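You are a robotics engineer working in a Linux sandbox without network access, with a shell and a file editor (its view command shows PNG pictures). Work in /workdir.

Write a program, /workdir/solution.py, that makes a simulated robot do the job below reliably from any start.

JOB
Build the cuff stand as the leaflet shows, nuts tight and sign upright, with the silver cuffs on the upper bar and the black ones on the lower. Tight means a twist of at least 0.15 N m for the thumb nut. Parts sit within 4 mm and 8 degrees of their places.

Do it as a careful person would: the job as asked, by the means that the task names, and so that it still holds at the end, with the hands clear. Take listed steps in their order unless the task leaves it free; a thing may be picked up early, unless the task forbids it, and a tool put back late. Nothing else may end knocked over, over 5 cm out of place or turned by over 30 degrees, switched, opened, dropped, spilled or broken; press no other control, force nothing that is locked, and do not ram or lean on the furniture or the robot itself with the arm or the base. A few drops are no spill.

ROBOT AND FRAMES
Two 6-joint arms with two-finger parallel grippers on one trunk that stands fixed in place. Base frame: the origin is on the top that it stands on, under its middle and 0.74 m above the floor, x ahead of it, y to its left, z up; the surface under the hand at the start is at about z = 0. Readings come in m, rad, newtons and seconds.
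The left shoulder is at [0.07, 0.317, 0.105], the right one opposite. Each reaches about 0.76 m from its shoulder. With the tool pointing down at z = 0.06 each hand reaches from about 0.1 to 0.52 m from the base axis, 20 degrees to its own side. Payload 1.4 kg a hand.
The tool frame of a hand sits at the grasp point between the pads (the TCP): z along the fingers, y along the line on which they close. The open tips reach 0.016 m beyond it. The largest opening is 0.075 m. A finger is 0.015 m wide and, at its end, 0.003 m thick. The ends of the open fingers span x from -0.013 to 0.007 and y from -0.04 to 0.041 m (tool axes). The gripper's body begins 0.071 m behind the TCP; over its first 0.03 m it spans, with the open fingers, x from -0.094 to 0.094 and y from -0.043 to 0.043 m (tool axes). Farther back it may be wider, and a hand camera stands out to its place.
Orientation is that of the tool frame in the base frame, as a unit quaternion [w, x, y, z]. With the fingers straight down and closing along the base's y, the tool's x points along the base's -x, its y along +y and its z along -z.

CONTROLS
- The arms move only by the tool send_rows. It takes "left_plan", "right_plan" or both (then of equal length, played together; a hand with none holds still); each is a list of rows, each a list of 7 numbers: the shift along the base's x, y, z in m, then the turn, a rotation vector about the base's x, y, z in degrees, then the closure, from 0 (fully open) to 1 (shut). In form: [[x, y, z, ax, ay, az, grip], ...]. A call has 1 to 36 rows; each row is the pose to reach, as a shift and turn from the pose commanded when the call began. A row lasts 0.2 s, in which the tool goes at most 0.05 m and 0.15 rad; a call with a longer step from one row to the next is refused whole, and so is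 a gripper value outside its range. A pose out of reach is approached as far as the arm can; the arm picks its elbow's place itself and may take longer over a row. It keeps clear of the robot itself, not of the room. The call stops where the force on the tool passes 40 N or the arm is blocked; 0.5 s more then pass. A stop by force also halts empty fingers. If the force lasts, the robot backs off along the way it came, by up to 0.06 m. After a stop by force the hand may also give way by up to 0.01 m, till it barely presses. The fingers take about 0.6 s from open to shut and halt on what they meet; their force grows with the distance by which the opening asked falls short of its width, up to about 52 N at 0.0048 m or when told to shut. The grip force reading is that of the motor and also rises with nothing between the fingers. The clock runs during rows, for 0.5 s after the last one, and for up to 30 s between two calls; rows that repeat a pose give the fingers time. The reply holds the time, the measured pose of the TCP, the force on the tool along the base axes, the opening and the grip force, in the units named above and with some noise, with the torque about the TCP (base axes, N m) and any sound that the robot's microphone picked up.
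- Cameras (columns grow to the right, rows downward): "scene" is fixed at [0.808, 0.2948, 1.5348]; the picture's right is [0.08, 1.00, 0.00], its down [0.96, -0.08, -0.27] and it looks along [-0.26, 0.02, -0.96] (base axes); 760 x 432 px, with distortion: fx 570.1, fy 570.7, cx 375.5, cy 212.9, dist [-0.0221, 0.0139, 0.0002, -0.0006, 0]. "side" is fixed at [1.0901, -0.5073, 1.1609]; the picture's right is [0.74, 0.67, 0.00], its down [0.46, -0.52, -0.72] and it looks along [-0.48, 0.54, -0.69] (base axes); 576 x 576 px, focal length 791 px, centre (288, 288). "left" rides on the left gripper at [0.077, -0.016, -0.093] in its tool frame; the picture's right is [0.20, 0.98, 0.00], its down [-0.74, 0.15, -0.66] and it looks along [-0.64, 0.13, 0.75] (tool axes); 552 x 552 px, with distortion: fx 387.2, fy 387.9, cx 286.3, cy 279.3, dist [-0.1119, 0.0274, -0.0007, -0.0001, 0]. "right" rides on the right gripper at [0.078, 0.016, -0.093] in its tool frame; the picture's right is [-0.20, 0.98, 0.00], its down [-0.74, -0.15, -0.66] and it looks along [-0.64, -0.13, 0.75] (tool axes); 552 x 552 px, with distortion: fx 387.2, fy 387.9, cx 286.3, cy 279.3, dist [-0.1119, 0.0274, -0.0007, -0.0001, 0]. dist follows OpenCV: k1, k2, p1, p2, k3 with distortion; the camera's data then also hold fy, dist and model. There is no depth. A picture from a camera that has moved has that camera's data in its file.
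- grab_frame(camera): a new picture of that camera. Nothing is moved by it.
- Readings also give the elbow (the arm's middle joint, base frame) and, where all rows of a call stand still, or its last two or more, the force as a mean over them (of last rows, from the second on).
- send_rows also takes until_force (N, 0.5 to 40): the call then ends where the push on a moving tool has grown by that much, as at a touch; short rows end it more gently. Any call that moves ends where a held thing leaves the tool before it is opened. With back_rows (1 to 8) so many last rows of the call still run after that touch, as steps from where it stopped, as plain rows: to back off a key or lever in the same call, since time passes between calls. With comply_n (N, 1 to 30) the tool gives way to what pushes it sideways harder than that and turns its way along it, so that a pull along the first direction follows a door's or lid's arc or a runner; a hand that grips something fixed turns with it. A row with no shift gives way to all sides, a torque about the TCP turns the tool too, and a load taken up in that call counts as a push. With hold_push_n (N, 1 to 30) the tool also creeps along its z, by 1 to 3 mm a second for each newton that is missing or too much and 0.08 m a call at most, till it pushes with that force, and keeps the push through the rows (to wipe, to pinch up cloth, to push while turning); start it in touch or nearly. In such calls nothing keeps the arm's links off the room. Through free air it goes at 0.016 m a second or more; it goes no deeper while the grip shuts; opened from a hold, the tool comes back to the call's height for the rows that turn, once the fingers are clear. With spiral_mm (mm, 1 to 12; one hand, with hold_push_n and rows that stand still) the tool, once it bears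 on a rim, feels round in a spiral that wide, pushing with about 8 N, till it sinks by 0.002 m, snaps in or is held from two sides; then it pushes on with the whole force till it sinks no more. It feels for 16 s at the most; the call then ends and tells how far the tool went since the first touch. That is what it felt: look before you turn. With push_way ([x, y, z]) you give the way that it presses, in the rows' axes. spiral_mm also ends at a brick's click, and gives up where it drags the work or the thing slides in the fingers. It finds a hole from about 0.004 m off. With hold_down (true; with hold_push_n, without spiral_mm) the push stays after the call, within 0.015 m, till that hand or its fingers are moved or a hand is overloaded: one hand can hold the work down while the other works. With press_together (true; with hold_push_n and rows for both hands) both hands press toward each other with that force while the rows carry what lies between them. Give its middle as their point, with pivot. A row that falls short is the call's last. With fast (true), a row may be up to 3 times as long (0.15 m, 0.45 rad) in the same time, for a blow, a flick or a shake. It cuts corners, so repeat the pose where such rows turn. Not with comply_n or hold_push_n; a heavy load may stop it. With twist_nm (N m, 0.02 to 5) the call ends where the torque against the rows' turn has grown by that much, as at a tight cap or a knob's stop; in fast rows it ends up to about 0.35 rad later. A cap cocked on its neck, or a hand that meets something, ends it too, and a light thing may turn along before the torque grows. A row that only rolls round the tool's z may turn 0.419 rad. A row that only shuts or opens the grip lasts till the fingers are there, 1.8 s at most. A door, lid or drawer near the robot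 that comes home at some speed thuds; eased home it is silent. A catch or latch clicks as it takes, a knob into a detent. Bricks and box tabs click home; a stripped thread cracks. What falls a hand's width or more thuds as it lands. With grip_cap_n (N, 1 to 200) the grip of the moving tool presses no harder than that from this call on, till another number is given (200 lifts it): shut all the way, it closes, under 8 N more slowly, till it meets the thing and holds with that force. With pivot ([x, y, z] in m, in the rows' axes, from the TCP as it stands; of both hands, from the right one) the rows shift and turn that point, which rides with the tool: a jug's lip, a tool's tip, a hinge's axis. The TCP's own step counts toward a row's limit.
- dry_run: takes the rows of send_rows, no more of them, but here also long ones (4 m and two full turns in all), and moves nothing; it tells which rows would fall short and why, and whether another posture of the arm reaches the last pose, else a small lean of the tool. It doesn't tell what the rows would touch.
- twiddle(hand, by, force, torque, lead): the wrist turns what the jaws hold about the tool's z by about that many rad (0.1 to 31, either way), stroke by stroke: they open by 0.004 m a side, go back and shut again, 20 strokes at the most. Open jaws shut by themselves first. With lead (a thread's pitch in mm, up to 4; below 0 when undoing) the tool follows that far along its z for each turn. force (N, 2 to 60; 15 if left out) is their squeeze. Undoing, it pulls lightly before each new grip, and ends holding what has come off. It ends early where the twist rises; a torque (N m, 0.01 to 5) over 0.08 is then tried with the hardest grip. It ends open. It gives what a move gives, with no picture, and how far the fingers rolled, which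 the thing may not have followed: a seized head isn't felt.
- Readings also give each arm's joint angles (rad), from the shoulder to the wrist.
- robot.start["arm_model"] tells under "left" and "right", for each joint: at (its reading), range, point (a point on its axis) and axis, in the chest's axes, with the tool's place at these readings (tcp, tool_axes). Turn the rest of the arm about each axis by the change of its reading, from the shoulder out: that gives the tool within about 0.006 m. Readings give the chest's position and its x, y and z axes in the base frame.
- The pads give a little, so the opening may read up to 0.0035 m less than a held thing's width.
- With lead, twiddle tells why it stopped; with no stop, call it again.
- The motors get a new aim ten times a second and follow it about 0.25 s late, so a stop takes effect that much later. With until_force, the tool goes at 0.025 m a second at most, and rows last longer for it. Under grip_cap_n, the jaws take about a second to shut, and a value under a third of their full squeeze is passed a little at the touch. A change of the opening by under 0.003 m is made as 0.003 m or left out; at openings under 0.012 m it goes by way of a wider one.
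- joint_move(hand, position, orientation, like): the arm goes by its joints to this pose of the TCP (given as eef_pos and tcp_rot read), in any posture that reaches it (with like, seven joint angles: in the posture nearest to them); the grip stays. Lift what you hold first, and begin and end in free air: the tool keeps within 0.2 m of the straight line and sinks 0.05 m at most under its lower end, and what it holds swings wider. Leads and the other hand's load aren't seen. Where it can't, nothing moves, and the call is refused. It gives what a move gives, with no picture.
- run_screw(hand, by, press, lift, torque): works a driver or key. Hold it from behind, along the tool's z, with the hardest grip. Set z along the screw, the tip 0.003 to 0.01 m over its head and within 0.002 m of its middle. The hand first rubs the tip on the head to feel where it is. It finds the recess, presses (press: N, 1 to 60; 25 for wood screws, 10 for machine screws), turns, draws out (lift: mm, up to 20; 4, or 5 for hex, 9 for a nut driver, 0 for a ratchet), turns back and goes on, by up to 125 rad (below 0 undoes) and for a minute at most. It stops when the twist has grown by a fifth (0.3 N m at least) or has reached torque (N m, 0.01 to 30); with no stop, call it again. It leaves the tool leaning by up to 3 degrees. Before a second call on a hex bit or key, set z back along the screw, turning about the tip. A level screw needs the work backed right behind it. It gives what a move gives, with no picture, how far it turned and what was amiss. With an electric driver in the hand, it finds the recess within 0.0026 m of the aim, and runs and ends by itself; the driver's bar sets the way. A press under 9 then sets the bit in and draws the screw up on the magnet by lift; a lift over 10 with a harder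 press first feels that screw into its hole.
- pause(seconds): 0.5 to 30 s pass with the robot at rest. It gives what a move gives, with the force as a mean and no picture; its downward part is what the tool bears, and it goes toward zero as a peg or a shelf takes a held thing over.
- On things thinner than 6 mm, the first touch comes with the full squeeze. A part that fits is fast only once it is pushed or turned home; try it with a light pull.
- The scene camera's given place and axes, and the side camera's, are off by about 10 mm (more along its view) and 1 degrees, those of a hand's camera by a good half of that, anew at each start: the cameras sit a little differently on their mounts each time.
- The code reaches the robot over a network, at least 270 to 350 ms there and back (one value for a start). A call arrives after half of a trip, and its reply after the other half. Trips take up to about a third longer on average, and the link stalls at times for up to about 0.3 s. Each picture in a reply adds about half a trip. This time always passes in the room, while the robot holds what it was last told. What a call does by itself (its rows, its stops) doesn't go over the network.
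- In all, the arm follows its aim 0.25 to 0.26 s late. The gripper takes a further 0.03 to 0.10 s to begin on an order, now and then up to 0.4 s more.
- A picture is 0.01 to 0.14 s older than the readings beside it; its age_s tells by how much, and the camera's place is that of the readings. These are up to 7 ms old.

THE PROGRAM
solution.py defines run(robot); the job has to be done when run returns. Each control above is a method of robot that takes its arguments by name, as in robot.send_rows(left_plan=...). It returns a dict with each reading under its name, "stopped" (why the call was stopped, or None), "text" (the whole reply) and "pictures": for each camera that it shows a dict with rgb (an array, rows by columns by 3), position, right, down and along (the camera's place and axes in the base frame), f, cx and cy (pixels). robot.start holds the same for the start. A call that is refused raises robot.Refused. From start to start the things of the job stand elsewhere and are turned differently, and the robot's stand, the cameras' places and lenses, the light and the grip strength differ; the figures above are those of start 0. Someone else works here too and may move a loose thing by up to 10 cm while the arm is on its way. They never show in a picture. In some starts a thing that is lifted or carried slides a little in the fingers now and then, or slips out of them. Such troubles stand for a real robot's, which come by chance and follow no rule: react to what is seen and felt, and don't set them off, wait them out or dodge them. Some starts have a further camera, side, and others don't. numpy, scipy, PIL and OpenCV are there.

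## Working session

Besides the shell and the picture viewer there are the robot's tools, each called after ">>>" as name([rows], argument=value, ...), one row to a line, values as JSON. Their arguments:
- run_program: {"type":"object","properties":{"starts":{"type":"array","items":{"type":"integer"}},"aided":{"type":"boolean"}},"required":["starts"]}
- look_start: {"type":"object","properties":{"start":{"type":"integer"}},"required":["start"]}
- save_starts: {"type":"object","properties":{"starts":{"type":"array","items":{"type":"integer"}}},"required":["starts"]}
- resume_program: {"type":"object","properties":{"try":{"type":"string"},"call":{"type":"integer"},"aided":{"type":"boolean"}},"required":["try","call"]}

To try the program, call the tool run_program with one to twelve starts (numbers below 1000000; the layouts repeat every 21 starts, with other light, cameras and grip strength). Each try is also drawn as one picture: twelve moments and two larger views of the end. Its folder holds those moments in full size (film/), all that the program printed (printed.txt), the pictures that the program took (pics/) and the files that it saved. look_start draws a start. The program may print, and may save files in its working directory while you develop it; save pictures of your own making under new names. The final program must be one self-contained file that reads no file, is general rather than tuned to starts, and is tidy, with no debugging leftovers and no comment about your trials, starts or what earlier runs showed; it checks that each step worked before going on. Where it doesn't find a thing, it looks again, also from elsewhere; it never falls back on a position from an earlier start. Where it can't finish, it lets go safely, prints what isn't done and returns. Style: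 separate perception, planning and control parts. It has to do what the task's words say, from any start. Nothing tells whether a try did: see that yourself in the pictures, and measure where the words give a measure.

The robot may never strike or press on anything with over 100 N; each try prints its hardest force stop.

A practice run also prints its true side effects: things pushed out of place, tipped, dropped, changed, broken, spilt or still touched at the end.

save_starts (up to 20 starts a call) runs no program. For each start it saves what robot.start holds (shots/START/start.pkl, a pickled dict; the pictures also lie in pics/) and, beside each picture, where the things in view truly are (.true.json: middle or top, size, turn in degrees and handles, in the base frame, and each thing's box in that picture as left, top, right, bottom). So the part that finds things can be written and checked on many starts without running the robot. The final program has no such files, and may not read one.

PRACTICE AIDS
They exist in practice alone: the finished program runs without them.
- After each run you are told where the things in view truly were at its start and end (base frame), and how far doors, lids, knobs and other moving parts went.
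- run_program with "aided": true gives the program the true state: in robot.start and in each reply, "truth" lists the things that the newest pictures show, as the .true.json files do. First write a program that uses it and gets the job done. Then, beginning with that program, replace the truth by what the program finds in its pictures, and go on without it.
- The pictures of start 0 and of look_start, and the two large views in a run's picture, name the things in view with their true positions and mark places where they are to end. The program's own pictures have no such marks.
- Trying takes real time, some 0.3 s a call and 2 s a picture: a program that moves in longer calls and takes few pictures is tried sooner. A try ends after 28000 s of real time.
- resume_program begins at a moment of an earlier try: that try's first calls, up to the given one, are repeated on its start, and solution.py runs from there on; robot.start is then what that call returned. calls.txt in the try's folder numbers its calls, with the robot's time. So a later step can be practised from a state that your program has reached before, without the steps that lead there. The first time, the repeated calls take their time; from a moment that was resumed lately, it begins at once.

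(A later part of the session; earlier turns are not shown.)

```bash
cd /workdir && cat dev/x8.py dev/x3.py dev/drv.py dev/t27.py dev/t36.py dev/use.sh
```

```text
from drv import *
import g_control; g_control.VERBOSE=False
def run(raw):
    np.set_printoptions(suppress=True,precision=2)
    robot,job,done=load(raw); b=job.belief; h=job.hand; pl=job.planner
    out=sys.stdout; sys.stdout=open('log.txt','w',buffering=1)
    def tell(tag):
        robot.grab_frame(camera='left'); T=robot.truth
        f=lambda n:[(t['yaw'],round(t['centre'][2],4)) for t in T if t['name']==n and t['centre'][2]>(.0 if n=='stand base' else .12)]
        print(tag,'base',f('stand base'),'post',f('tall post'),'bar',f('velvet bar'),'nut',f('thumb nut'),'F',h.reply['left_contact_force'],'T',h.reply['left_torque'],file=out)
    bar=job.fitted['upper bar']; post=job.fitted['tall post']
    pool=pl.pool(BAR,rough=True); keep=np.abs(pool.T[:,0,3])>.07; pool=Grasp(*(f[keep] for f in pool)); pool=pool._replace(cost=pool.cost*0+3*np.abs(pool.T[:,2,1]))
    W=b.where(bar); idx,c=pl.best_grasps(pool,taking(W@pool.T)[None,:,:4],pool.opening,pl.room(bar),5)
    g=Grasp(*(f[idx[0]] for f in pool)); print(c,g.T,file=out)
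    job.come_near(W@g.T@shift(z=-BACK_OFF),g.opening); job.look(); job.look_at_seat(bar,1); tell('before')
    W=b.where(bar); h.settle(W@g.T@shift(z=-.02),1.5*MM,1); h.line(W@g.T); h.grip(0,20); tell('gripped')
    c=W[:3,3]; T0=h.wanted
    for a in (2,4,6,8,10,12,8,4,0,-4):
        h.line(pose(c)@turn(Z,a*DEG)@pose(-c)@T0); tell('turn %d'%a)
    h.line(pose(c)@turn(Z,4*DEG)@pose(-c)@T0); tell('turn 4')
    h.grip(g.opening); h.line(h.wanted@shift(z=-.04)); tell('released')
from drv import *
def run(raw): main(raw)
"""dev only: runs the job with checkpoints, overlays and a judge"""
import os; os.environ['OMP_NUM_THREADS']=os.environ['OPENBLAS_NUM_THREADS']='1'
from aid import *
from i_job import *
import glob,traceback,i_job,io
cv2.setNumThreads(1)
class Counter:
    def __init__(s,robot,n=0): s.r=robot; s.n=n; s.start=robot.start; s.Refused=robot.Refused; s.truth=[]; s.time=robot.start.get('time',0)
    def __getattr__(s,name):
        def f(**k):
            s.n+=1; out=getattr(s.r,name)(**k); s.last=name; s.time=out.get('time',s.time)
            if out.get('truth'): s.truth=out['truth']
            return out
        return f
NAMES={v:k for k,v in KINDS.items()}
class Pk(pickle.Pickler):
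    def persistent_id(s,o):
        if isinstance(o,Counter): return 'robot'
        if isinstance(o,Kind): return NAMES[o]
        if isinstance(o,(Picture,Shape)): return 'none'
class Un(pickle.Unpickler):
    def persistent_load(s,k): return s.robot if k=='robot' else KINDS.get(k)
def save(job,robot,tag,done):
    job.hand.play([job.hand.target]); h=job.hand; pools,job.planner.pools=job.planner.pools,{}
    h.reply={k:v for k,v in h.reply.items() if k not in('pictures','truth')}
    f=io.BytesIO(); Pk(f).dump(job); job.planner.pools=pools
    pickle.dump(dict(tag=tag,n=robot.n,time=h.reply['time'],pos=h.reply['left_eef_pos'],done=done,job=f.getvalue()),open('cp_%04d.pkl'%robot.n,'wb'))
    print('== CHECKPOINT',tag,'call',robot.n,'t',h.reply['time'],'cpu %.0f'%time.process_time(),flush=True)
def unpack(st,robot=None):
    u=Un(io.BytesIO(st['job'])); u.robot=robot; return u.load()
def load(raw):
    t=raw.start['time']
    for f in sorted(glob.glob('/workdir/runs/*_start%d/cp_*.pkl'%start_no()))[::-1]:
        st=pickle.load(open(f,'rb'))
        if abs(st['time']-t)<3 and np.abs(np.subtract(st['pos'],raw.start['left_eef_pos'])).max()<.004: break
    else: raise SystemExit('no checkpoint for t=%s'%t)
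    print('resumed',f,st['tag']); robot=Counter(raw,st['n']); return robot,unpack(st,robot),st['done']
def start_no(): return int(os.getcwd().split('start')[-1].split('_')[0])
def overlays(job,robot):
    b=job.belief; snap=Eyes.snap; see=Eyes.see; cur={}
    def snap2(s):
        snap(s); cur.update(n=robot.n,items={}); print('    PIC',robot.n)
    def see2(s,body,*a,**k):
        r=see(s,body,*a,**k); cur['items'][body]=r
        rec=[(x.name,NAMES[x.kind],b.between(b.camera,x).T,cur['items'].get(x)) for x in b.things()]
        pickle.dump(dict(things=rec,opening=b.opening,camera=b.camera.T,world=b.where(b.camera),truth=robot.truth),open('v_%03d.pkl'%cur['n'],'wb')); return r
    Eyes.snap=snap2; Eyes.see=see2
def survey_errors(job):
    from p1 import layout
    L=layout(start_no()%21); b=job.belief; out=[]
    for x in b.things():
        c=[T for k,T in L if KINDS[k] is x.kind]
        if not c: continue
        W=b.where(x); T=min(c,key=lambda T:apart(T,W)[0]); a=min(apart(T@t,W)[1] for t in x.kind.twins)/DEG
        out.append('%s %s %.0f'%(NAMES[x.kind],np.round((W-T)[:3,3]*1000).astype(int),a))
    print('SURVEY',' | '.join(out))
def judge(things):
    """errors of the parts against the base, from a truth list: (verdict, text)"""
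    by=lambda n:[t for t in things if t['name']==n]
    if not by('stand base'): return False,'no base in view'
    B=by('stand base')[0]; T=pose(B['centre'])@turn(Z,B['yaw']*DEG)@shift(z=.013); loc=lambda t:carry(inverse(T),t['centre'])*1000
    if by('cream sign') and loc(by('cream sign')[0])[1]>0: T=T@turn(Z,np.pi)
    yaw=lambda t:wrap(t['yaw']-B['yaw'],180)
    lo,hi=SHORT_BODY+23,TALL_BODY+23
    want=[('sign','cream sign',(0,SLOT_Y,13)),('lbar','velvet bar',(0,SHORT_Y,lo)),('ubar','velvet bar',(0,TALL_Y,hi)),('lnut','thumb nut',(0,SHORT_Y,lo+29.1)),('unut','thumb nut',(0,TALL_Y,hi+29.1))]
    want+=[(k,n,(s*56,y,z-5)) for k,n,y,z in(('S','silver cuff',TALL_Y,hi),('B','black polish cuff',SHORT_Y,lo)) for s in(1,-1)]
    ok,txt=True,[]
    for k,n,p in want:
        if not by(n): txt.append(k+'?'); continue
        t=min(by(n),key=lambda t:np.linalg.norm(loc(t)-p)); d=loc(t)-p; e=np.linalg.norm(d); y=0 if 'nut' in k else yaw(t); ti=min(t['tilt']%180,180-t['tilt']%180) if k not in 'SB' else t['tilt']
        if e>30 and len(by(n))<2 and k!='sign': txt.append(k+'?'); continue
        bad=e>4 or abs(y)>8 or ti>8; ok&=not bad
        txt.append('%s%s(%.1f %.1f %.1f|%.0f %.0f)'%('!' if bad else '',k,*d,y,ti))
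    return ok,' '.join(txt)
def main(raw,last=None):
    out=sys.stdout; sys.stdout=open('log.txt','w',buffering=1)
    if raw.start.get('time',0)>1: robot,job,done=load(raw)
    else: robot=Counter(raw); job=Job(robot); done=[]
    overlays(job,robot); res='DONE'
    try:
        for name,f in job.steps():
            if name in done: continue
            print('==== STEP',name,flush=True)
            if not job.attempt(name,f): res='FAILED at '+name; break
            if name=='finding the parts': survey_errors(job)
            done.append(name); save(job,robot,name,done)
            if name==last: break
        if not last: job.attempt('withdrawing',job.withdraw)
    except Exception: traceback.print_exc(file=sys.stdout); res='CRASH '+traceback.format_exc()[-200:]
    robot.grab_frame(camera='scene'); pickle.dump(robot.truth,open('end.pkl','wb')); v=judge(robot.truth) if robot.truth and not last else ('','')
    n=sum(l.startswith('a_geometry.Trouble') for l in open('log.txt'))
    print('END',res,*v); print(res,'troubles',n,v[0],file=out)
import sys,glob,pickle,numpy as np
sys.path[:0]=['../src']
w=lambda a,p:(a+p/2)%p-p/2
for d in sorted(glob.glob('/workdir/runs/%s*'%sys.argv[1])):
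    L=open(d+'/log.txt').read().split('\n'); step=''; pic=None; ends={}
    for l in L:
        if l.startswith('==== STEP'): step=l[10:]
        if l.startswith('    PIC'): ends.setdefault(step,[]).append(int(l.split()[1]))
    out=[]
    for step,post,z in(('lower nut','short post',.118),('upper nut','tall post',.203)):
        s=[]
        nxt='upper nut' if step[0]=='l' else 'first silver cuff'
        for n in ends.get(step,[])[-7:]+ends.get(nxt,[])[:1]+ends.get('last check',[])[-1:]:
            try: T=pickle.load(open(d+'/v_%03d.pkl'%n,'rb'))['truth']
            except: continue
            B=[t for t in T if t['name']=='stand base']; P=[t for t in T if t['name']==post]; R=[t for t in T if t['name']=='velvet bar' and abs(t['centre'][2]-z)<.01]
            if B and P and R: s.append('%+.0f/%+.0f'%(w(P[0]['yaw']-B[0]['yaw'],90),w(R[0]['yaw']-B[0]['yaw'],180)))
        out.append(' '.join(s))
    print(d[-2:],' || '.join(out))
"""cuffs: last 'off' before release, 'fitted' after release, at last check, truth"""
import sys,glob,re,numpy as np
for d in sorted(sum((glob.glob('/workdir/runs/%s*'%a) for a in sys.argv[1:]),[])):
    L=open(d+'/log.txt').read().split('\n'); step=''; R={}; last=[]
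    num=lambda s:[float(x) for x in re.findall(r'-?\d+\.?\d*(?:e-?\d+)?',s)]
    for l in L:
        if l.startswith('==== STEP'): step=l[10:]
        if 'cuff' in step and l.startswith('off'): R.setdefault(step,{'f':[]})['o']=num(l)
        if 'cuff' in step and l.startswith('fitted'): R.setdefault(step,{'f':[]})['f'].append(num(l))
        if step=='last check' and l.startswith('fitted'): last.append(num(l))
        if l.startswith('END'): tr=[num(x) for x in re.findall(r'[SB]\(([^)]*)\)',l)]
    if len(last)!=5: print(d[-3:],'last',len(last)); continue
    print(d[-3:],' | '.join('%+.1f>%s>%+.1f=%+.1f r%+.0f>%s>%+.0f=%.0f'%(r['o'][0],','.join('%+.1f'%f[0] for f in r['f']),last[3-k][0],tr[k][0],r['o'][3],','.join('%+.0f'%f[3] for f in r['f']),last[3-k][3],tr[k][4]) for k,r in enumerate(R.values())))
#!/bin/bash
# make solution.py a stub that runs a dev script
echo "import sys; sys.path[:0]=['/workdir/src','/workdir/dev']
from $1 import run" > /workdir/solution.py
```

```bash
cd /workdir && cat dev/st.sh dev/tr.sh; bash dev/st.sh 47_129 "second black cuff" | cut -c1-170 | sed -n 1,260p
```

```text
#!/bin/bash
# dev/st.sh run_start "step name" : that step's log, compact
f=$(ls -d /workdir/runs/0*${1%_*}_start${1#*_})/log.txt
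awk -v p="==== STEP $2" '$0==p{on=1;next} /^==== STEP/{on=0} on' $f | grep -v "^  File\|^    [a-z~(]\|see fingers\|^Traceback\|^a_geo\|^      *[~^]" | sed -E 's/ +/ /g; s/None share/sh/; s/share/sh/; s/; the commanded pose.*//; s/trail //; s/\[ /[/g; s/ \]/]/g' | cut -c1-${W:-150}
#!/bin/bash
# dev/tr.sh run_start pattern nlines [occurrence]: the log lines before a trouble
f=$(ls -d /workdir/runs/0*${1%_*}_start${1#*_})/log.txt
grep -v "^  File\|^    [a-z~(]\|see fingers\|^Traceback\|^a_geo\|^      *[~^]" $f | awk -v p="$2" -v n=$3 -v o=${4:-1} '{L[NR]=$0} $0~p{c++; if(c==o){for(i=NR-n;i<=NR;i++)print L[i]; exit}}' | sed -E 's/ +/ /g; s/None share/sh/; s/share/sh/; s/; the commanded pose.*//; s/trail //' | cut -c1-${W:-190}
direct inf
detour 4.718385379185321
 > 23 rows t 1291.7 [0.8 0.9 3.] [-0.2 -0.1 -0.5 0.4 -0.3 -0.6] F [-5.7, 2.8, -2.9] T [-0.03, -0.05, -0.04] w 0.0741 0.0
 PIC 536
 see (stance [0. 0. 0.]) sh 0.90 n 205 off [1.2 -1.7 0.4 0.4 0.7 0.1] 
 see (stance [26. 0. 0.]) sh 0.69 n 172 off [1.3 -1.2 0.9 0.3 0.7 -0.2] 
 see (stance [51. 0. 0.]) sh 0.78 n 204 off [1.1 -0.4 1.5 -4.7 0.3 -0.4] 
 see (stance [77. 0. 0.]) sh 0.66 n 173 off [1.1 -0. 1.5 0.2 0.3 -0.8] 
 see (stance [103. 0. 0.]) sh 0.70 n 148 off [0.4 1.5 1.1 -0.4 0.1 -0.4] 
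 see (stance [129. 0. 0.]) sh 0.67 n 156 off [0.8 1.7 0.4 -1.5 0.1 -0.4] 
 see (stance [154. 0. 0.]) sh 0.68 n 175 off [1.2 1.7 0.3 0.4 -0.4 -0.3] 
 see (stance [180. 0. 0.]) sh 0.71 n 206 off [1. 1.4 -0.5 1. -1. -0.1] 
 see (stance [-154. -0. -0.]) sh 0.67 n 175 off [1.3 1.3 -0.9 0.6 -0.9 0.3] 
 see (stance [-129. 0. 0.]) sh 0.72 n 190 off [1. 0.5 -1.4 1.5 -0.5 0.6] 
 see (stance [-103. 0. 0.]) sh 0.70 n 152 off [0.7 -0.7 -2.1 -4.5 0.3 0.3] 
 see (stance [-77. 0. 0.]) sh 0.70 n 189 off [0.9 -0.9 -1.3 2. 0.2 0.7] 
 see (stance [-51. 0. 0.]) sh 0.73 n 175 off [1.1 -1.1 -0.9 8.3 0.5 0.7] 
 see (stance [-26. 0. 0.]) sh 0.73 n 205 off [1. -1.5 -0.1 2.4 0.7 0.4] 
 see black cuff True sh 0.88 n 175 off [1.4 -1.6 0.5 -0.1 0. 0.] sd [1.4 1.5 0.6 0.3 0.3 1.5]
 > 4 rows t 1300.6 [-0.3 0.2 3.7] [-0.1 -0. -0.9 1.1 -0.2 0.1] F [-1.0, -0.7, 2.9] T [0.02, 0.04, 0.03] w 0.0741 0.1
 > 2 rows t 1301.8 [-0.1 0.4 0.6] [-0.1 0.2 -0.5 0.6 -0.1 0.1] F [-0.4, -0.3, 2.1] T [0.03, 0.04, 0.04] w 0.0741 0.0
 > 4 rows t 1303.5 [0. 1. 0.8] [-0.1 0.1 -0.3 0.4 0.1 0.1] F [3.5, -1.3, 0.6] T [0.04, 0.02, 0.06] w 0.0741 0.0
 > 2 rows t 1305.4 [0.3 0.7 -0.7] [-0.1 0.1 0.1 -0.1 0. -0.1] F [-4.6, 1.0, -0.2] T [-0.02, -0.06, 0.02] w 0.0642 23.5
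 > 5 rows t 1307.2 [0.4 -0.1 -2.7] [0. 0.1 0.5 -0.7 0.1 -0.1] F [-1.5, 0.0, -4.4] T [-0.08, -0.04, -0.04] w 0.0642 23.2
 PIC 542
 see black cuff True sh 0.87 n 187 off [0.2 -0.1 2. -0.4 0.2 0.3] sd [1.4 0.5 1.1 1.4 1.2 1.4]
 > 36 rows t 1317.0 [0. 1.3 2.] [-0.2 0.4 -0.8 1. 0.1 0.1] F [1.0, -1.0, -1.5] T [0.09, 0.03, 0.05] w 0.0642 22.8
 > 3 rows t 1318.4 [-0.7 2.1 1.7] [-0.3 -0. -0.4 0.8 0.2 -0.] F [2.9, -2.3, 1.0] T [0.06, 0.04, 0.1] w 0.0642 22.9
 PIC 546
 see black cuff True sh 0.88 n 189 off [-0. -0. 0.7 -0.2 0.5 0.1] sd [1.2 0.5 1.1 1.4 1.3 1.4]
 > 4 rows t 1321.8 [-0.2 1.9 2.7] [-0.2 -0.2 -0.5 1. 0.3 0.1] F [-0.3, -1.3, 2.0] T [0.06, 0.03, 0.09] w 0.0642 23.1
 > 2 rows t 1323.0 [0.1 0.3 0.5] [0.1 -0.1 -0.1 0.1 0.3 0.2] F [3.3, 0.1, 0.7] T [0.04, 0.03, 0.05] w 0.0642 23.4
 > 3 rows t 1324.5 [0.2 0.2 1.7] [0.1 -0.3 -0.1 0.2 0.2 0.1] F [1.9, 0.7, 5.6] T [0.13, 0.15, 0.04] w 0.0642 22.9
 > 2 rows t 1326.1 [-0. -0. 0.8] [-0. -0.2 0. 0. -0.1 -0.1] F [0.8, -0.8, 2.3] T [0.07, 0.02, 0.01] w 0.0744 0.0
 > 5 rows t 1327.9 [0.8 0.2 -1.4] [-0.2 0. 0.4 -0.6 -0.1 -0.2] F [0.2, -1.5, -2.2] T [0.03, -0.03, 0.07] w 0.0744 0.1
 PIC 552
 see (stance [0. 0. 0.]) sh 0.95 n 185 off [-0.6 1.2 0.7 -0.6 0.7 -0.2] 
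 see (stance [26. 0. 0.]) sh 0.74 n 183 off [-0.6 1.3 0. -2.1 0.7 -0.1] 
 see (stance [51. 0. 0.]) sh 0.76 n 177 off [-0.6 1.2 -0.5 -4.9 0.3 -0.7] 
 see (stance [77. 0. 0.]) sh 0.69 n 174 off [-0.4 0.8 -1. 1.2 0.1 -0.7] 
 see (stance [103. 0. 0.]) sh 0.70 n 162 off [-0.6 0.4 -1.2 -0.5 -0.5 -0.7] 
 see (stance [129. 0. 0.]) sh 0.70 n 159 off [-0.7 -0.2 -1.4 3.5 -0.8 -0.5] 
 see (stance [154. 0. 0.]) sh 0.72 n 185 off [-0.7 -0.7 -1.2 2.8 -0.5 -0.3] 
 see (stance [180. 0. 0.]) sh 0.70 n 177 off [-0.6 -1.2 -0.7 0.5 -0.7 -0.1] 
 see (stance [-154. -0. -0.]) sh 0.73 n 213 off [-0.7 -1.3 -0.3 3. -0.1 0.6] 
 see (stance [-129. 0. 0.]) sh 0.71 n 159 off [-0.5 -1.2 0.7 0.7 -0.8 0.4] 
 see (stance [-103. 0. 0.]) sh 0.71 n 157 off [-0.5 -0.9 1.1 0.7 -1. 0.6] 
 see (stance [-77. 0. 0.]) sh 0.71 n 158 off [-0.5 -0.3 1.3 1. -0.1 0.7] 
 see (stance [-51. 0. 0.]) sh 0.77 n 179 off [-0.5 0.3 1.3 5.3 0.2 0.7] 
 see (stance [-26. 0. 0.]) sh 0.73 n 177 off [-0.6 0.8 1. 1. 0.6 0.4] 
 see black cuff True sh 0.93 n 190 off [-0.3 1.2 0.5 -0.1 0.1 -0.2] sd [2.9 2.9 0.5 0.3 0.3 3.]
direct 4.578447334264429
 > 15 rows t 1337.6 [-0.3 -0.1 2.2] [-0.2 -0.4 -0.3 0.4 -0.4 0.1] F [0.1, 1.2, 0.5] T [-0.05, 0.03, 0.04] w 0.0744 0.0
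 PIC 555
 see base True sh 0.99 n 77 off [-0.8 1.1 0.8 0.1 0.2 -0.] sd [0.8 0.6 0.7 0.2 0.2 0.1]
 see black cuff True sh 0.93 n 134 off [0.7 -0.3 -0.2 -0.1 -0. 0.4] sd [1.3 1. 0.4 0.3 0.3 1.2]
 > 4 rows t 1341.3 [-1. 0.1 2.1] [0. -0.6 -0. 0.3 -0.2 0.4] F [-0.7, -2.0, 2.8] T [-0.02, 0.06, 0.07] w 0.0744 0.0
 > 2 rows t 1342.5 [-0.3 0.5 0.5] [-0. -0. -0.1 0.3 -0. 0.1] F [-0.6, -0.1, 2.2] T [-0.01, 0.07, 0.05] w 0.0744 0.0
 > 4 rows t 1344.2 [-0.3 0.9 1.6] [-0.1 -0.3 -0.1 0.4 0. -0.] F [-0.8, 0.5, 2.2] T [0.0, 0.03, 0.06] w 0.0744 0.0
 > 2 rows t 1345.8 [0.3 1.2 0.4] [-0.1 0.1 -0.1 0.3 0.1 -0.1] F [-1.9, 2.3, 0.1] T [0.01, 0.0, 0.04] w 0.0642 22.3
 > 5 rows t 1347.7 [1.1 1.4 -0.5] [-0.3 0.2 -0. -0. 0.1 -0.3] F [0.0, 0.8, -3.8] T [-0.01, -0.06, -0.02] w 0.0642 22.4
 PIC 561
 see base True sh 0.97 n 81 off [-1. 0.8 0.5 0. 0.2 0.1] sd [0.8 0.5 0.6 0.1 0.2 0.1]
 see black cuff True sh 0.79 n 125 off [-0. -0.1 0.6 -0.3 0.4 0.3] sd [1.4 0.7 1. 1.4 1.2 1.4]
 > 36 rows t 1361.4 [-0.5 0.6 2.2] [-0.5 0.3 -0.7 0.4 -0.3 -0.2] F [0.4, -2.6, 0.4] T [-0.02, -0.04, 0.08] w 0.0642 21.7
 > 10 rows t 1364.5 [-0.9 0.9 2.6] [0.1 0.2 -0.5 0.6 0.5 -0.3] F [-1.0, -1.2, -0.6] T [0.03, 0.07, 0.0] w 0.0642 22.1
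 PIC 565
 see bar True sh 0.56 n 39 off [-3.1 -1. -0.8 0.3 -2. -0.8] sd [1.5 1.6 0.6 1. 1. 1.4]
 see short post False sh 0.97 n 15 off [0. -0.1 -0. 0. 0. -0.] sd [0.7 0.7 0.6 0.7 0.3 1.3]
 see black cuff True sh 0.79 n 121 off [0.1 -0.4 0.7 0.1 -0. -0.] sd [1.1 0.7 1. 1.4 1.4 1.4]
second black cuff: there is no way for the black cuff as it sits in the fingers
 > 1 rows t 1367.6 [-0.9 0.9 2.6] [0.1 0.2 -0.5 0.6 0.5 -0.3] F [-0.6, -0.9, -0.6] T [0.02, 0.04, -0.04] w 0.0642 21.8
 > 36 rows t 1377.0 [-0.3 -0.1 2.2] [-0.1 -0.2 -0.3 0.4 -0.2 -0.4] F [-4.6, -5.4, -2.6] T [-0.08, -0.01, -0.07] w 0.0642 20.8
 > 3 rows t 1378.4 [0.5 0.2 2.4] [0.1 -0.2 -0.2 0.2 0.1 -0.2] F [-4.8, -3.6, -0.3] T [-0.07, -0.04, -0.09] w 0.0642 21.0
 PIC 570
 see black cuff True sh 0.83 n 121 off [-0.7 1.2 -2.7 0. 1.2 0.5] sd [1.1 0.7 1. 1.5 1.5 1.4]
 > 4 rows t 1381.7 [-0.7 1.7 3.6] [-0.1 0.1 -0.9 0.9 0.3 -0.1] F [0.2, -0.8, 2.3] T [-0.02, 0.02, 0.04] w 0.0642 20.9
 > 2 rows t 1382.9 [0.2 0.2 -1.2] [0.1 0.1 0.3 -0.4 0.2 -0.2] F [3.3, 3.2, -0.2] T [-0.03, 0.05, -0.02] w 0.0642 20.2
 > 3 rows t 1384.4 [-1.1 0.6 4.] [0.1 -0.4 0.1 0.1 0.9 -0.2] F [4.5, 2.1, 5.9] T [-0.26, -0.09, 0.01] w 0.0642 21.1
 > 2 rows t 1385.6 [-0.3 0.6 1.] [0. -0. -0.1 0.1 0.3 -0.1] F [-2.7, -3.9, 0.1] T [0.03, 0.0, 0.01] w 0.0741 0.0
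 > 5 rows t 1387.4 [0.9 0. -2.1] [0. 0.2 0.1 -0.2 -0.3 -0.3] F [1.1, 0.8, -2.2] T [0.05, -0.02, -0.05] w 0.0741 0.0
 PIC 576
 see black cuff True sh 0.95 n 167 off [1.5 1.8 0.5 0. 0. 0.1] sd [3.1 2.8 0.7 0.3 0.3 3.]
direct inf
detour 5.993968471577304
 > 13 rows t 1395.6 [-0.6 0.9 2.8] [0. 0.2 -0.9 0.7 0.5 0.2] F [-1.7, -2.7, -0.4] T [0.03, 0.06, 0.08] w 0.0741 0.0
 PIC 579
 see (stance [0. 0. 0.]) sh 0.92 n 167 off [-0.7 0. -0.2 0.5 0.5 -0.4] 
 see (stance [26. 0. 0.]) sh 0.73 n 197 off [-1.1 0.3 0.2 2.2 0.3 -0.4] 
 see (stance [51. 0. 0.]) sh 0.75 n 169 off [-1. 0.2 -0. -4.6 0.1 -0.6] 
 see (stance [77. 0. 0.]) sh 0.66 n 168 off [-0.9 0.1 -0.1 1. -0.2 -0.6] 
 see (stance [103. 0. 0.]) sh 0.68 n 136 off [-0.9 0. -0.1 -3.8 -0.5 -0.4] 
 see (stance [129. 0. 0.]) sh 0.65 n 145 off [-0.9 -0. -0.1 2.1 -0.6 -0.2] 
 see (stance [154. 0. 0.]) sh 0.65 n 168 off [-0.8 -0.1 0. -1.1 -0.5 0.1] 
 see (stance [180. 0. 0.]) sh 0.69 n 198 off [-1. -0.1 -0.5 0.6 -0.8 0.2] 
 see (stance [-154. -0. -0.]) sh 0.65 n 166 off [-0.8 0.1 0.2 -1. -0.3 0.6] 
 see (stance [-129. 0. 0.]) sh 0.69 n 186 off [-1.1 -0.3 -0. 1.1 -0.1 0.5] 
 see (stance [-103. 0. 0.]) sh 0.66 n 135 off [-0.7 0.2 0.2 -2.1 0.1 0.6] 
 see (stance [-77. 0. 0.]) sh 0.68 n 151 off [-1. -0.1 0.2 1.9 0.4 0.4] 
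 see (stance [-51. 0. 0.]) sh 0.73 n 166 off [-1. -0. 0.1 6.8 0.5 0.2] 
 see (stance [-26. 0. 0.]) sh 0.74 n 197 off [-1. 0.1 0.3 1.7 0.5 -0.] 
 see black cuff True sh 0.92 n 164 off [-0.7 0. -0. 0.1 0.1 -0.3] sd [1.4 1.3 0.6 0.3 0.3 1.2]
 > 4 rows t 1403.0 [-0.9 0.7 3.1] [0. -0.2 -0.4 0.4 0.4 -0.2] F [0.7, 2.3, 2.1] T [-0.03, 0.07, -0.09] w 0.0741 0.1
 > 2 rows t 1404.2 [-0.4 0.5 1.2] [-0. -0. -0.2 0.2 0.1 -0.] F [0.2, 0.6, 1.1] T [0.0, 0.09, -0.02] w 0.0741 0.1
 > 4 rows t 1405.8 [-0.3 0.7 1.9] [-0.1 -0.1 -0.3 0.3 0. -0.1] F [-0.7, -0.7, 1.8] T [-0.01, 0.05, 0.01] w 0.0741 0.1
 > 2 rows t 1407.7 [0.2 0.8 0.6] [0. 0.4 -0.7 0.6 0.1 -0.] F [1.2, 3.1, 2.9] T [-0.1, 0.01, 0.01] w 0.0642 23.0
 > 5 rows t 1409.5 [0.4 0.9 -1.8] [-0. 0.7 -0.7 0.4 -0. -0.1] F [-2.7, -0.9, -3.4] T [0.04, -0.06, -0.01] w 0.0642 22.8
 PIC 585
 see black cuff True sh 0.84 n 178 off [-0.7 -0.1 1.1 0. 0.5 0.1] sd [1.4 0.5 1.1 1.4 1.2 1.4]
 > 36 rows t 1419.3 [-1. 0.9 2.7] [-0.4 0.3 -1. 1. -0.4 -0.1] F [-2.9, -0.1, -4.7] T [-0.03, -0.02, 0.05] w 0.0642 22.2
 > 16 rows t 1423.4 [-1.3 0.9 2.7] [-0.1 -0.3 -0.4 0.8 -0.1 0.2] F [-1.6, 0.4, -0.1] T [-0.03, 0.1, 0.01] w 0.0642 21.4
 PIC 589
 see (tight) sh 0.76 n 178 off [-1.8 -0.2 -5.2 -0.1 0. -0.4] 
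 see black cuff True sh 0.83 n 179 off [-1.3 -0. -6.4 -0.1 0.7 0.1] sd [1.2 0.5 1.1 1.4 1.3 1.4]
 > 4 rows t 1427.0 [-0.6 1.2 2.5] [-0.1 -0.4 -0.1 0.5 0.1 0.1] F [2.5, -1.6, 0.5] T [0.06, 0.05, 0.05] w 0.0642 21.6
 > 2 rows t 1428.3 [-0.7 0.9 1.4] [-0.1 -0.1 -0.2 0.5 0.1 -0.1] F [-2.9, 1.0, -0.3] T [0.04, 0.01, 0.02] w 0.0642 21.7
 > 3 rows t 1429.7 [0. 0.5 2.] [-0.1 -0. -0.5 0.7 0.1 -0.1] F [-0.7, 0.2, 2.8] T [0.05, 0.09, 0.04] w 0.0642 22.2
 > 2 rows t 1430.9 [-0.4 0.2 1.8] [0.1 0. -0.5 0.7 0.2 -0.] F [-0.2, 1.2, 1.3] T [0.01, 0.04, 0.0] w 0.0741 0.1
 > 5 rows t 1432.8 [1. 0. -1.2] [0.1 0.4 -0.1 -0.2 0.3 0.3] F [-0.3, -1.4, -1.9] T [-0.03, 0.0, 0.04] w 0.0741 0.0
 PIC 595
 see (stance [0. 0. 0.]) sh 0.93 n 171 off [-0.5 0.9 -0. -0.2 0.6 0.2] 
 see (stance [26. 0. 0.]) sh 0.69 n 166 off [-0.4 0.8 -0.4 -0.1 0.6 -0.] 
 see (stance [51. 0. 0.]) sh 0.74 n 169 off [-0.6 0.7 -0.7 -5.1 0.6 -0.4] 
 see (stance [77. 0. 0.]) sh 0.67 n 168 off [-0.5 0.2 -0.9 0.3 0.4 -0.6] 
 see (stance [103. 0. 0.]) sh 0.69 n 141 off [-0.6 -0.2 -1. -2.7 -0.3 -0.7] 
 see (stance [129. 0. 0.]) sh 0.67 n 150 off [-0.5 -0.6 -0.7 2. -0.3 -0.5] 
 see (stance [154. 0. 0.]) sh 0.71 n 202 off [-0.7 -0.5 -0.5 3.4 -0.5 -0.4] 
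 see (stance [180. 0. 0.]) sh 0.70 n 199 off [-0.7 -1. -0.3 1.4 0. -0.4] 
 see (stance [-154. -0. -0.]) sh 0.67 n 172 off [-0.5 -0.8 0.4 -1.9 -0.5 -0.2] 
 see (stance [-129. 0. 0.]) sh 0.66 n 161 off [-0.6 -0.7 0.7 0.6 -0.7 0.2] 
 see (stance [-103. 0. 0.]) sh 0.69 n 150 off [-0.7 -0.4 0.9 -6.4 -0.8 0.4] 
 see (stance [-77. 0. 0.]) sh 0.68 n 154 off [-0.5 0.2 1. 0.8 -0.2 0.7] 
 see (stance [-51. 0. 0.]) sh 0.77 n 167 off [-0.5 0.5 0.7 5.6 0.1 0.7] 
 see (stance [-26. 0. 0.]) sh 0.70 n 169 off [-0.5 0.8 0.4 -0.4 0.4 0.5] 
 see black cuff True sh 0.93 n 169 off [-0.4 0.8 0. -0. 0.1 0.3] sd [2.8 2.9 0.5 0.3 0.3 3.]
direct inf
detour 5.557392769437321
 > 6 rows t 1445.9 [0.6 1.9 2.] [-0.2 0.2 -0.7 0.9 0.3 -0.1] F [4.3, -2.5, 0.9] T [0.06, 0.01, 0.02] w 0.0741 0.0
 PIC 598
 see (stance [0. 0. 0.]) sh 0.94 n 177 off [0.2 -0.5 0.3 -0.3 0.8 -0.1] 
 see (stance [26. 0. 0.]) sh 0.71 n 172 off [0.1 -0.2 0.5 -0.5 0.7 -0.3] 
 see (stance [51. 0. 0.]) sh 0.77 n 175 off [-0.1 0.1 0.5 -5.5 0.4 -0.7] 
 see (stance [77. 0. 0.]) sh 0.69 n 172 off [0.1 0.2 0.5 -0.2 0.2 -0.7] 
 see (stance [103. 0. 0.]) sh 0.72 n 147 off [-0. 0.5 0.3 -3. -0.4 -0.8] 
 see (stance [129. 0. 0.]) sh 0.70 n 156 off [0.1 0.5 0.1 2. -0.5 -0.5] 
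 see (stance [154. 0. 0.]) sh 0.69 n 175 off [0. 0.6 -0.2 -0. -0.6 -0.3] 
 see (stance [180. 0. 0.]) sh 0.73 n 204 off [-0. 0.3 -0.8 1.1 -0.4 -0.2] 
 see (stance [-154. -0. -0.]) sh 0.69 n 176 off [0.1 0.3 -0.5 -1.3 -0.5 0.2] 
 see (stance [-129. 0. 0.]) sh 0.69 n 164 off [0.1 -0.1 -0.5 2.6 -0.7 0.2] 
 see (stance [-103. 0. 0.]) sh 0.73 n 147 off [0.2 -0.1 -0.4 -1.9 -0.6 0.7] 
 see (stance [-77. 0. 0.]) sh 0.73 n 188 off [0.1 -0.5 -0.1 1.9 -0.2 0.6] 
 see (stance [-51. 0. 0.]) sh 0.77 n 172 off [0.1 -0.5 -0.2 5.6 0.4 0.6] 
 see (stance [-26. 0. 0.]) sh 0.71 n 175 off [0.1 -0.5 0.1 -0.2 0.7 0.4] 
 see black cuff True sh 0.94 n 176 off [0.4 -0.5 0.2 -0.1 0.1 -0.1] sd [1.2 1.1 0.5 0.3 0.3 1.2]
 > 4 rows t 1453.1 [0.2 2.3 2.9] [-0.4 -0.3 -0.4 0.8 -0.1 -0.7] F [-0.8, 1.2, 2.8] T [0.0, 0.01, -0.03] w 0.0741 0.0
 > 2 rows t 1454.4 [-0.6 -0.3 0.1] [0.1 0. -0.1 0.2 -0. -0.1] F [0.8, -0.2, 0.3] T [-0.01, 0.06, -0.07] w 0.0741 0.0
 > 4 rows t 1456.0 [-1. -0.7 1.] [0.2 -0.2 -0. 0.2 0. 0.1] F [-2.4, 1.7, 0.8] T [-0.01, 0.08, -0.05] w 0.0741 0.0
 > 2 rows t 1457.6 [-0.6 -0.3 0.8] [0.1 -0. -0.2 0.3 0. 0.1] F [-0.2, -1.2, 0.6] T [0.01, 0.03, 0.01] w 0.0642 21.4
 > 5 rows t 1459.5 [-0.3 -0.9 -1.3] [0.1 0.3 -0. -0. -0.1 0.1] F [0.8, 0.3, -2.9] T [-0.05, -0.07, -0.03] w 0.0642 21.9
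 PIC 604
 see black cuff True sh 0.86 n 184 off [-0.1 -0. 0.8 -0.4 0.6 0.3] sd [1.4 0.5 1.1 1.4 1.2 1.4]
 > 13 rows t 1464.5 [1.6 0.4 2.2] [-0.1 -0. -0.4 0.2 0.3 0.2] F [3.7, -2.0, 1.0] T [-0.02, -0.07, 0.05] w 0.0642 21.4
 PIC 607
 see black cuff True sh 0.85 n 184 off [-0.1 0. 0.4 -0.3 0.3 0.3] sd [1.2 0.5 1.1 1.4 1.3 1.4]
 > 4 rows t 1468.1 [0.2 1.4 2.6] [-0.2 -0.1 -0.6 0.9 0.3 0.2] F [-1.2, 0.6, 3.7] T [0.04, 0.05, 0.05] w 0.0642 21.5
 > 2 rows t 1469.3 [-0.4 0.5 0.4] [0.1 -0.2 0.1 0.1 0.3 0.2] F [2.9, -1.4, 0.2] T [0.03, 0.03, 0.03] w 0.0642 21.9
 > 3 rows t 1470.8 [-0.2 0.6 2.1] [0.1 -0.4 -0.2 0.4 0.3 0.2] F [1.2, -0.1, 4.1] T [0.11, 0.16, 0.03] w 0.0642 21.6
 > 2 rows t 1472.4 [-0.3 0.4 1.6] [0.1 -0.3 -0.2 0.4 0.3 0.1] F [-0.5, 0.4, 1.1] T [0.01, 0.01, -0.01] w 0.0741 0.0
 > 5 rows t 1474.2 [0.7 -0.4 -0.4] [0.4 0. 0.1 -0.3 0.6 0.3] F [1.8, -2.6, -1.6] T [-0.01, -0.05, 0.05] w 0.0741 0.0
 PIC 613
 see (stance [0. 0. 0.]) sh 0.95 n 186 off [-0.5 1. 0.3 -0.8 0.7 0.] 
 see (stance [26. 0. 0.]) sh 0.72 n 175 off [-0.5 0.9 -0.2 0. 0.7 -0.2] 
 see (stance [51. 0. 0.]) sh 0.77 n 174 off [-0.5 0.7 -0.6 -4.9 0.5 -0.6] 
 see (stance [77. 0. 0.]) sh 0.70 n 173 off [-0.4 0.4 -0.9 0.4 0.2 -0.7] 
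 see (stance [103. 0. 0.]) sh 0.71 n 157 off [-0.5 -0. -0.9 -1.1 -0.3 -0.8] 
 see (stance [129. 0. 0.]) sh 0.70 n 158 off [-0.5 -0.5 -0.9 2.9 -0.9 -0.5] 
 see (stance [154. 0. 0.]) sh 0.74 n 209 off [-0.8 -0.5 -0.8 3. -0.8 -0.1] 
 see (stance [180. 0. 0.]) sh 0.70 n 174 off [-0.5 -0.9 -0.4 0.4 -0.8 -0.1] 
 see (stance [-154. -0. -0.]) sh 0.74 n 209 off [-0.8 -0.9 -0.1 3.7 -0.1 0.6] 
 see (stance [-129. 0. 0.]) sh 0.70 n 158 off [-0.4 -0.7 0.7 0.6 -0.7 0.4] 
 see (stance [-103. 0. 0.]) sh 0.73 n 155 off [-0.3 -0.4 1.1 -2.8 -0.8 0.6] 
 see (stance [-77. 0. 0.]) sh 0.72 n 157 off [-0.4 0. 1. 0.5 -0.2 0.8] 
 see (stance [-51. 0. 0.]) sh 0.78 n 174 off [-0.6 0.4 0.9 5.3 0.2 0.8] 
 see (stance [-26. 0. 0.]) sh 0.73 n 174 off [-0.4 0.8 0.6 0.8 0.5 0.5] 
 see black cuff True sh 0.94 n 212 off [-0.4 1. 0.4 -0.1 0.1 0.1] sd [2.8 2.8 0.5 0.3 0.3 3.]
direct inf
detour 5.54442559740928
 > 8 rows t 1487.9 [-1. -0.1 3.6] [0. -0.3 -0.6 0.9 -0.2 -0.3] F [1.6, 0.3, 2.6] T [0.0, 0.04, -0.07] w 0.0741 0.1
 PIC 616
 see (stance [0. 0. 0.]) sh 0.93 n 166 off [0.3 -0.8 0. -0.4 0.4 -0.2] 
 see (stance [26. 0. 0.]) sh 0.70 n 179 off [0. -0.5 0.6 0.8 0.2 -0.2] 
 see (stance [51. 0. 0.]) sh 0.75 n 171 off [-0.1 -0.2 0.8 -5.4 0.1 -0.4] 
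 see (stance [77. 0. 0.]) sh 0.66 n 170 off [0. 0.1 0.8 0.2 -0.1 -0.5] 
 see (stance [103. 0. 0.]) sh 0.70 n 137 off [0. 0.5 0.6 -3.9 -0.7 -0.4] 
 see (stance [129. 0. 0.]) sh 0.66 n 146 off [0.2 0.6 0.5 1.6 -0.5 -0.1] 
 see (stance [154. 0. 0.]) sh 0.65 n 169 off [0.2 0.8 0.2 0.1 -0.4 0.1] 
 see (stance [180. 0. 0.]) sh 0.70 n 196 off [-0.1 0.7 -0.7 0.1 0.2 0.2] 
 see (stance [-154. -0. -0.]) sh 0.65 n 166 off [0.2 0.7 -0.4 -0.8 -0. 0.4] 
 see (stance [-129. 0. 0.]) sh 0.67 n 187 off [-0.1 0.1 -1.1 -2.4 0.2 0.5] 
 see (stance [-103. 0. 0.]) sh 0.66 n 150 off [0.3 0.1 -0.7 -4.5 -0.5 0.3] 
 see (stance [-77. 0. 0.]) sh 0.69 n 149 off [0.1 -0.4 -0.6 1.8 0.1 0.4] 
 see (stance [-51. 0. 0.]) sh 0.75 n 167 off [-0. -0.8 -0.5 5.5 0.5 0.2] 
 see (stance [-26. 0. 0.]) sh 0.74 n 197 off [-0. -0.8 0.1 1.1 0.3 0.1] 
 see black cuff True sh 0.93 n 167 off [0.3 -0.9 0.1 -0.1 0.1 -0.2] sd [1.4 1.1 0.5 0.3 0.3 1.2]
 > 4 rows t 1495.7 [-1.2 0.9 3.3] [-0.1 -0.5 -0.4 0.9 -0.2 -0.4] F [1.0, 1.3, 2.0] T [0.01, 0.05, -0.07] w 0.0741 0.1
 > 2 rows t 1497.0 [-0.1 0.2 0.6] [-0.1 -0.1 -0.1 0.2 -0.2 -0.3] F [-0.3, 0.8, 2.5] T [-0.01, 0.06, -0.07] w 0.0741 0.0
 > 4 rows t 1498.6 [-0.1 -0.1 0.7] [-0. -0.1 -0.1 0.2 -0.2 -0.3] F [-0.1, 1.2, 2.5] T [-0.01, 0.03, -0.03] w 0.0741 0.1
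 > 2 rows t 1500.2 [0.1 0.3 -0.3] [-0. 0.4 -0.3 0.3 0.1 -0.1] F [-0.5, 0.5, 0.4] T [-0.02, -0.01, -0.04] w 0.0642 22.8
 > 5 rows t 1502.1 [1.2 -1. -0.9] [0.2 0.4 -0.1 -0.2 0.2 -0.1] F [0.2, 1.7, -2.5] T [-0.04, -0.03, -0.05] w 0.0642 22.0
 PIC 622
 see black cuff True sh 0.85 n 179 off [-0.3 -0. 0.7 -0.2 0.6 0.3] sd [1.4 0.5 1.1 1.4 1.2 1.4]
 > 9 rows t 1505.8 [-0.3 1. 2.4] [-0. -0.2 -0.4 0.6 0.3 0.3] F [2.6, -2.6, 1.1] T [0.04, -0.03, 0.05] w 0.0642 22.8
 PIC 625
 see black cuff True sh 0.83 n 181 off [-0.2 -0. 0.3 -0.2 0.5 0.1] sd [1.2 0.5 1.1 1.4 1.3 1.4]
 > 4 rows t 1509.6 [-0.2 0.7 3.2] [0.1 -0.1 -0.7 1.1 0.4 0.2] F [1.0, 0.2, 1.8] T [0.06, 0.05, 0.02] w 0.0642 22.0
 > 2 rows t 1510.8 [-0.2 0.7 0.4] [0.1 -0.2 0.1 0.1 0.3 0.] F [1.0, -0.6, 0.4] T [0.06, 0.04, 0.06] w 0.0642 22.1
 > 3 rows t 1512.2 [-0.2 0.5 1.5] [0.2 -0.5 0.1 0.1 0.4 0.1] F [1.9, -1.8, 6.0] T [0.13, 0.15, 0.02] w 0.0642 22.5
 > 2 rows t 1513.9 [-0.3 0.3 0.4] [-0.2 -0.1 -0.1 0.2 -0.3 -0.1] F [-4.0, 1.0, 0.3] T [0.04, 0.02, -0.01] w 0.0744 0.1
 > 5 rows t 1515.7 [0.1 0. -1.2] [-0. 0.1 0.2 -0.2 -0.1 -0.1] F [-0.4, -0.3, -2.4] T [0.0, -0.04, 0.04] w 0.0744 0.1
 PIC 631
 see (stance [0. 0. 0.]) sh 0.96 n 174 off [-0.4 0.6 0.1 -0.6 0.7 -0.] 
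 see (stance [26. 0. 0.]) sh 0.69 n 170 off [-0.4 0.6 -0.2 0.4 0.7 -0.2] 
 see (stance [51. 0. 0.]) sh 0.76 n 169 off [-0.5 0.5 -0.4 -5.2 0.3 -0.6] 
 see (stance [77. 0. 0.]) sh 0.67 n 170 off [-0.4 0.2 -0.6 0.3 0.2 -0.6] 
 see (stance [103. 0. 0.]) sh 0.71 n 147 off [-0.4 -0.1 -0.6 -1.6 -0.6 -0.7] 
 see (stance [129. 0. 0.]) sh 0.67 n 155 off [-0.5 -0.3 -0.6 2.6 -0.6 -0.5] 
 see (stance [154. 0. 0.]) sh 0.69 n 174 off [-0.5 -0.5 -0.4 -0.4 -0.4 -0.4] 
 see (stance [180. 0. 0.]) sh 0.68 n 169 off [-0.6 -0.6 -0.2 0.2 -0.5 -0.] 
 see (stance [-154. -0. -0.]) sh 0.68 n 180 off [-0.5 -0.6 0. 1.3 -0.1 0.5] 
 see (stance [-129. 0. 0.]) sh 0.68 n 155 off [-0.4 -0.4 0.5 0.7 -0.6 0.4] 
 see (stance [-103. 0. 0.]) sh 0.71 n 152 off [-0.5 -0.3 0.8 -4.7 -0.7 0.6] 
 see (stance [-77. 0. 0.]) sh 0.68 n 152 off [-0.5 0.1 0.6 0. -0.1 0.8] 
 see (stance [-51. 0. 0.]) sh 0.75 n 170 off [-0.5 0.2 0.5 5.3 0.3 0.6] 
 see (stance [-26. 0. 0.]) sh 0.70 n 170 off [-0.5 0.5 0.3 0.5 0.6 0.4] 
 see black cuff True sh 0.94 n 174 off [-0.4 0.5 0.2 -0.1 0.1 -0.] sd [2.7 2.8 0.5 0.3 0.3 3.]
direct inf
detour 5.177609780160706
 > 10 rows t 1529.4 [-1.5 1.2 2.9] [0.1 -0.2 -0.6 1.1 0.3 0.4] F [3.4, -2.2, 2.0] T [0.08, 0.05, 0.07] w 0.0744 0.0
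 PIC 634
 see (stance [0. 0. 0.]) sh 0.96 n 177 off [-0.4 0.2 0.2 -0.5 0.7 -0.1] 
 see (stance [26. 0. 0.]) sh 0.71 n 174 off [-0.3 0.2 -0. -0.1 0.5 -0.3] 
 see (stance [51. 0. 0.]) sh 0.77 n 175 off [-0.3 0.2 -0.1 -5.1 0.2 -0.6] 
 see (stance [77. 0. 0.]) sh 0.69 n 172 off [-0.3 0.1 -0.1 0.4 -0. -0.6] 
 see (stance [103. 0. 0.]) sh 0.70 n 152 off [-0.4 0. -0.2 -2.4 -0.5 -0.7] 
 see (stance [129. 0. 0.]) sh 0.69 n 156 off [-0.3 -0.1 -0.2 2.8 -0.7 -0.3] 
 see (stance [154. 0. 0.]) sh 0.69 n 176 off [-0.4 -0.1 -0.2 -0.3 -0.5 -0.2] 
 see (stance [180. 0. 0.]) sh 0.69 n 176 off [-0.4 -0.2 -0.3 0.1 -0.6 -0.] 
 see (stance [-154. -0. -0.]) sh 0.68 n 174 off [-0.4 -0.2 -0.1 -0.4 -0.3 0.4] 
 see (stance [-129. 0. 0.]) sh 0.69 n 160 off [-0.3 -0.2 0.2 0.4 -0.5 0.4] 
 see (stance [-103. 0. 0.]) sh 0.73 n 184 off [-0.3 -0.2 0.5 -4.1 -0.7 0.5] 
 see (stance [-77. 0. 0.]) sh 0.71 n 159 off [-0.4 -0. 0.3 -0. -0. 0.7] 
 see (stance [-51. 0. 0.]) sh 0.78 n 172 off [-0.5 -0. 0.2 5.4 0.3 0.6] 
 see (stance [-26. 0. 0.]) sh 0.71 n 172 off [-0.4 0.1 0.2 -0.3 0.6 0.3] 
 see black cuff True sh 0.94 n 177 off [-0.2 0.1 0.1 -0.1 0.1 -0.1] sd [1.2 1.1 0.5 0.3 0.3 1.2]
 > 4 rows t 1537.7 [-0.2 1.4 3.6] [-0.2 -0.4 -0.6 1. -0.1 -0.4] F [1.0, 0.4, 2.3] T [-0.02, 0.03, -0.04] w 0.0744 0.0
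 > 2 rows t 1539.0 [-1. 0.1 1.] [0. -0.1 -0.1 0.4 -0.1 -0.1] F [0.3, 1.4, 2.7] T [0.0, 0.08, -0.08] w 0.0744 0.1
 > 4 rows t 1540.6 [-0.8 0.1 0.1] [-0. -0.2 0.1 0.1 -0.2 -0.3] F [0.5, 1.0, 2.6] T [-0.04, 0.02, -0.05] w 0.0744 0.1
 > 2 rows t 1542.2 [-0.6 0.1 -0.3] [-0.1 -0.1 0.1 0. -0.3 -0.2] F [-0.5, -0.3, 0.4] T [-0.01, 0.0, 0.02] w 0.0642 22.9
 > 5 rows t 1544.1 [0.5 -0.4 -0.3] [-0. 0.1 0. -0.2 -0.1 -0.1] F [4.9, -1.1, 1.5] T [-0.07, -0.01, -0.02] w 0.0642 22.8
 PIC 640
```

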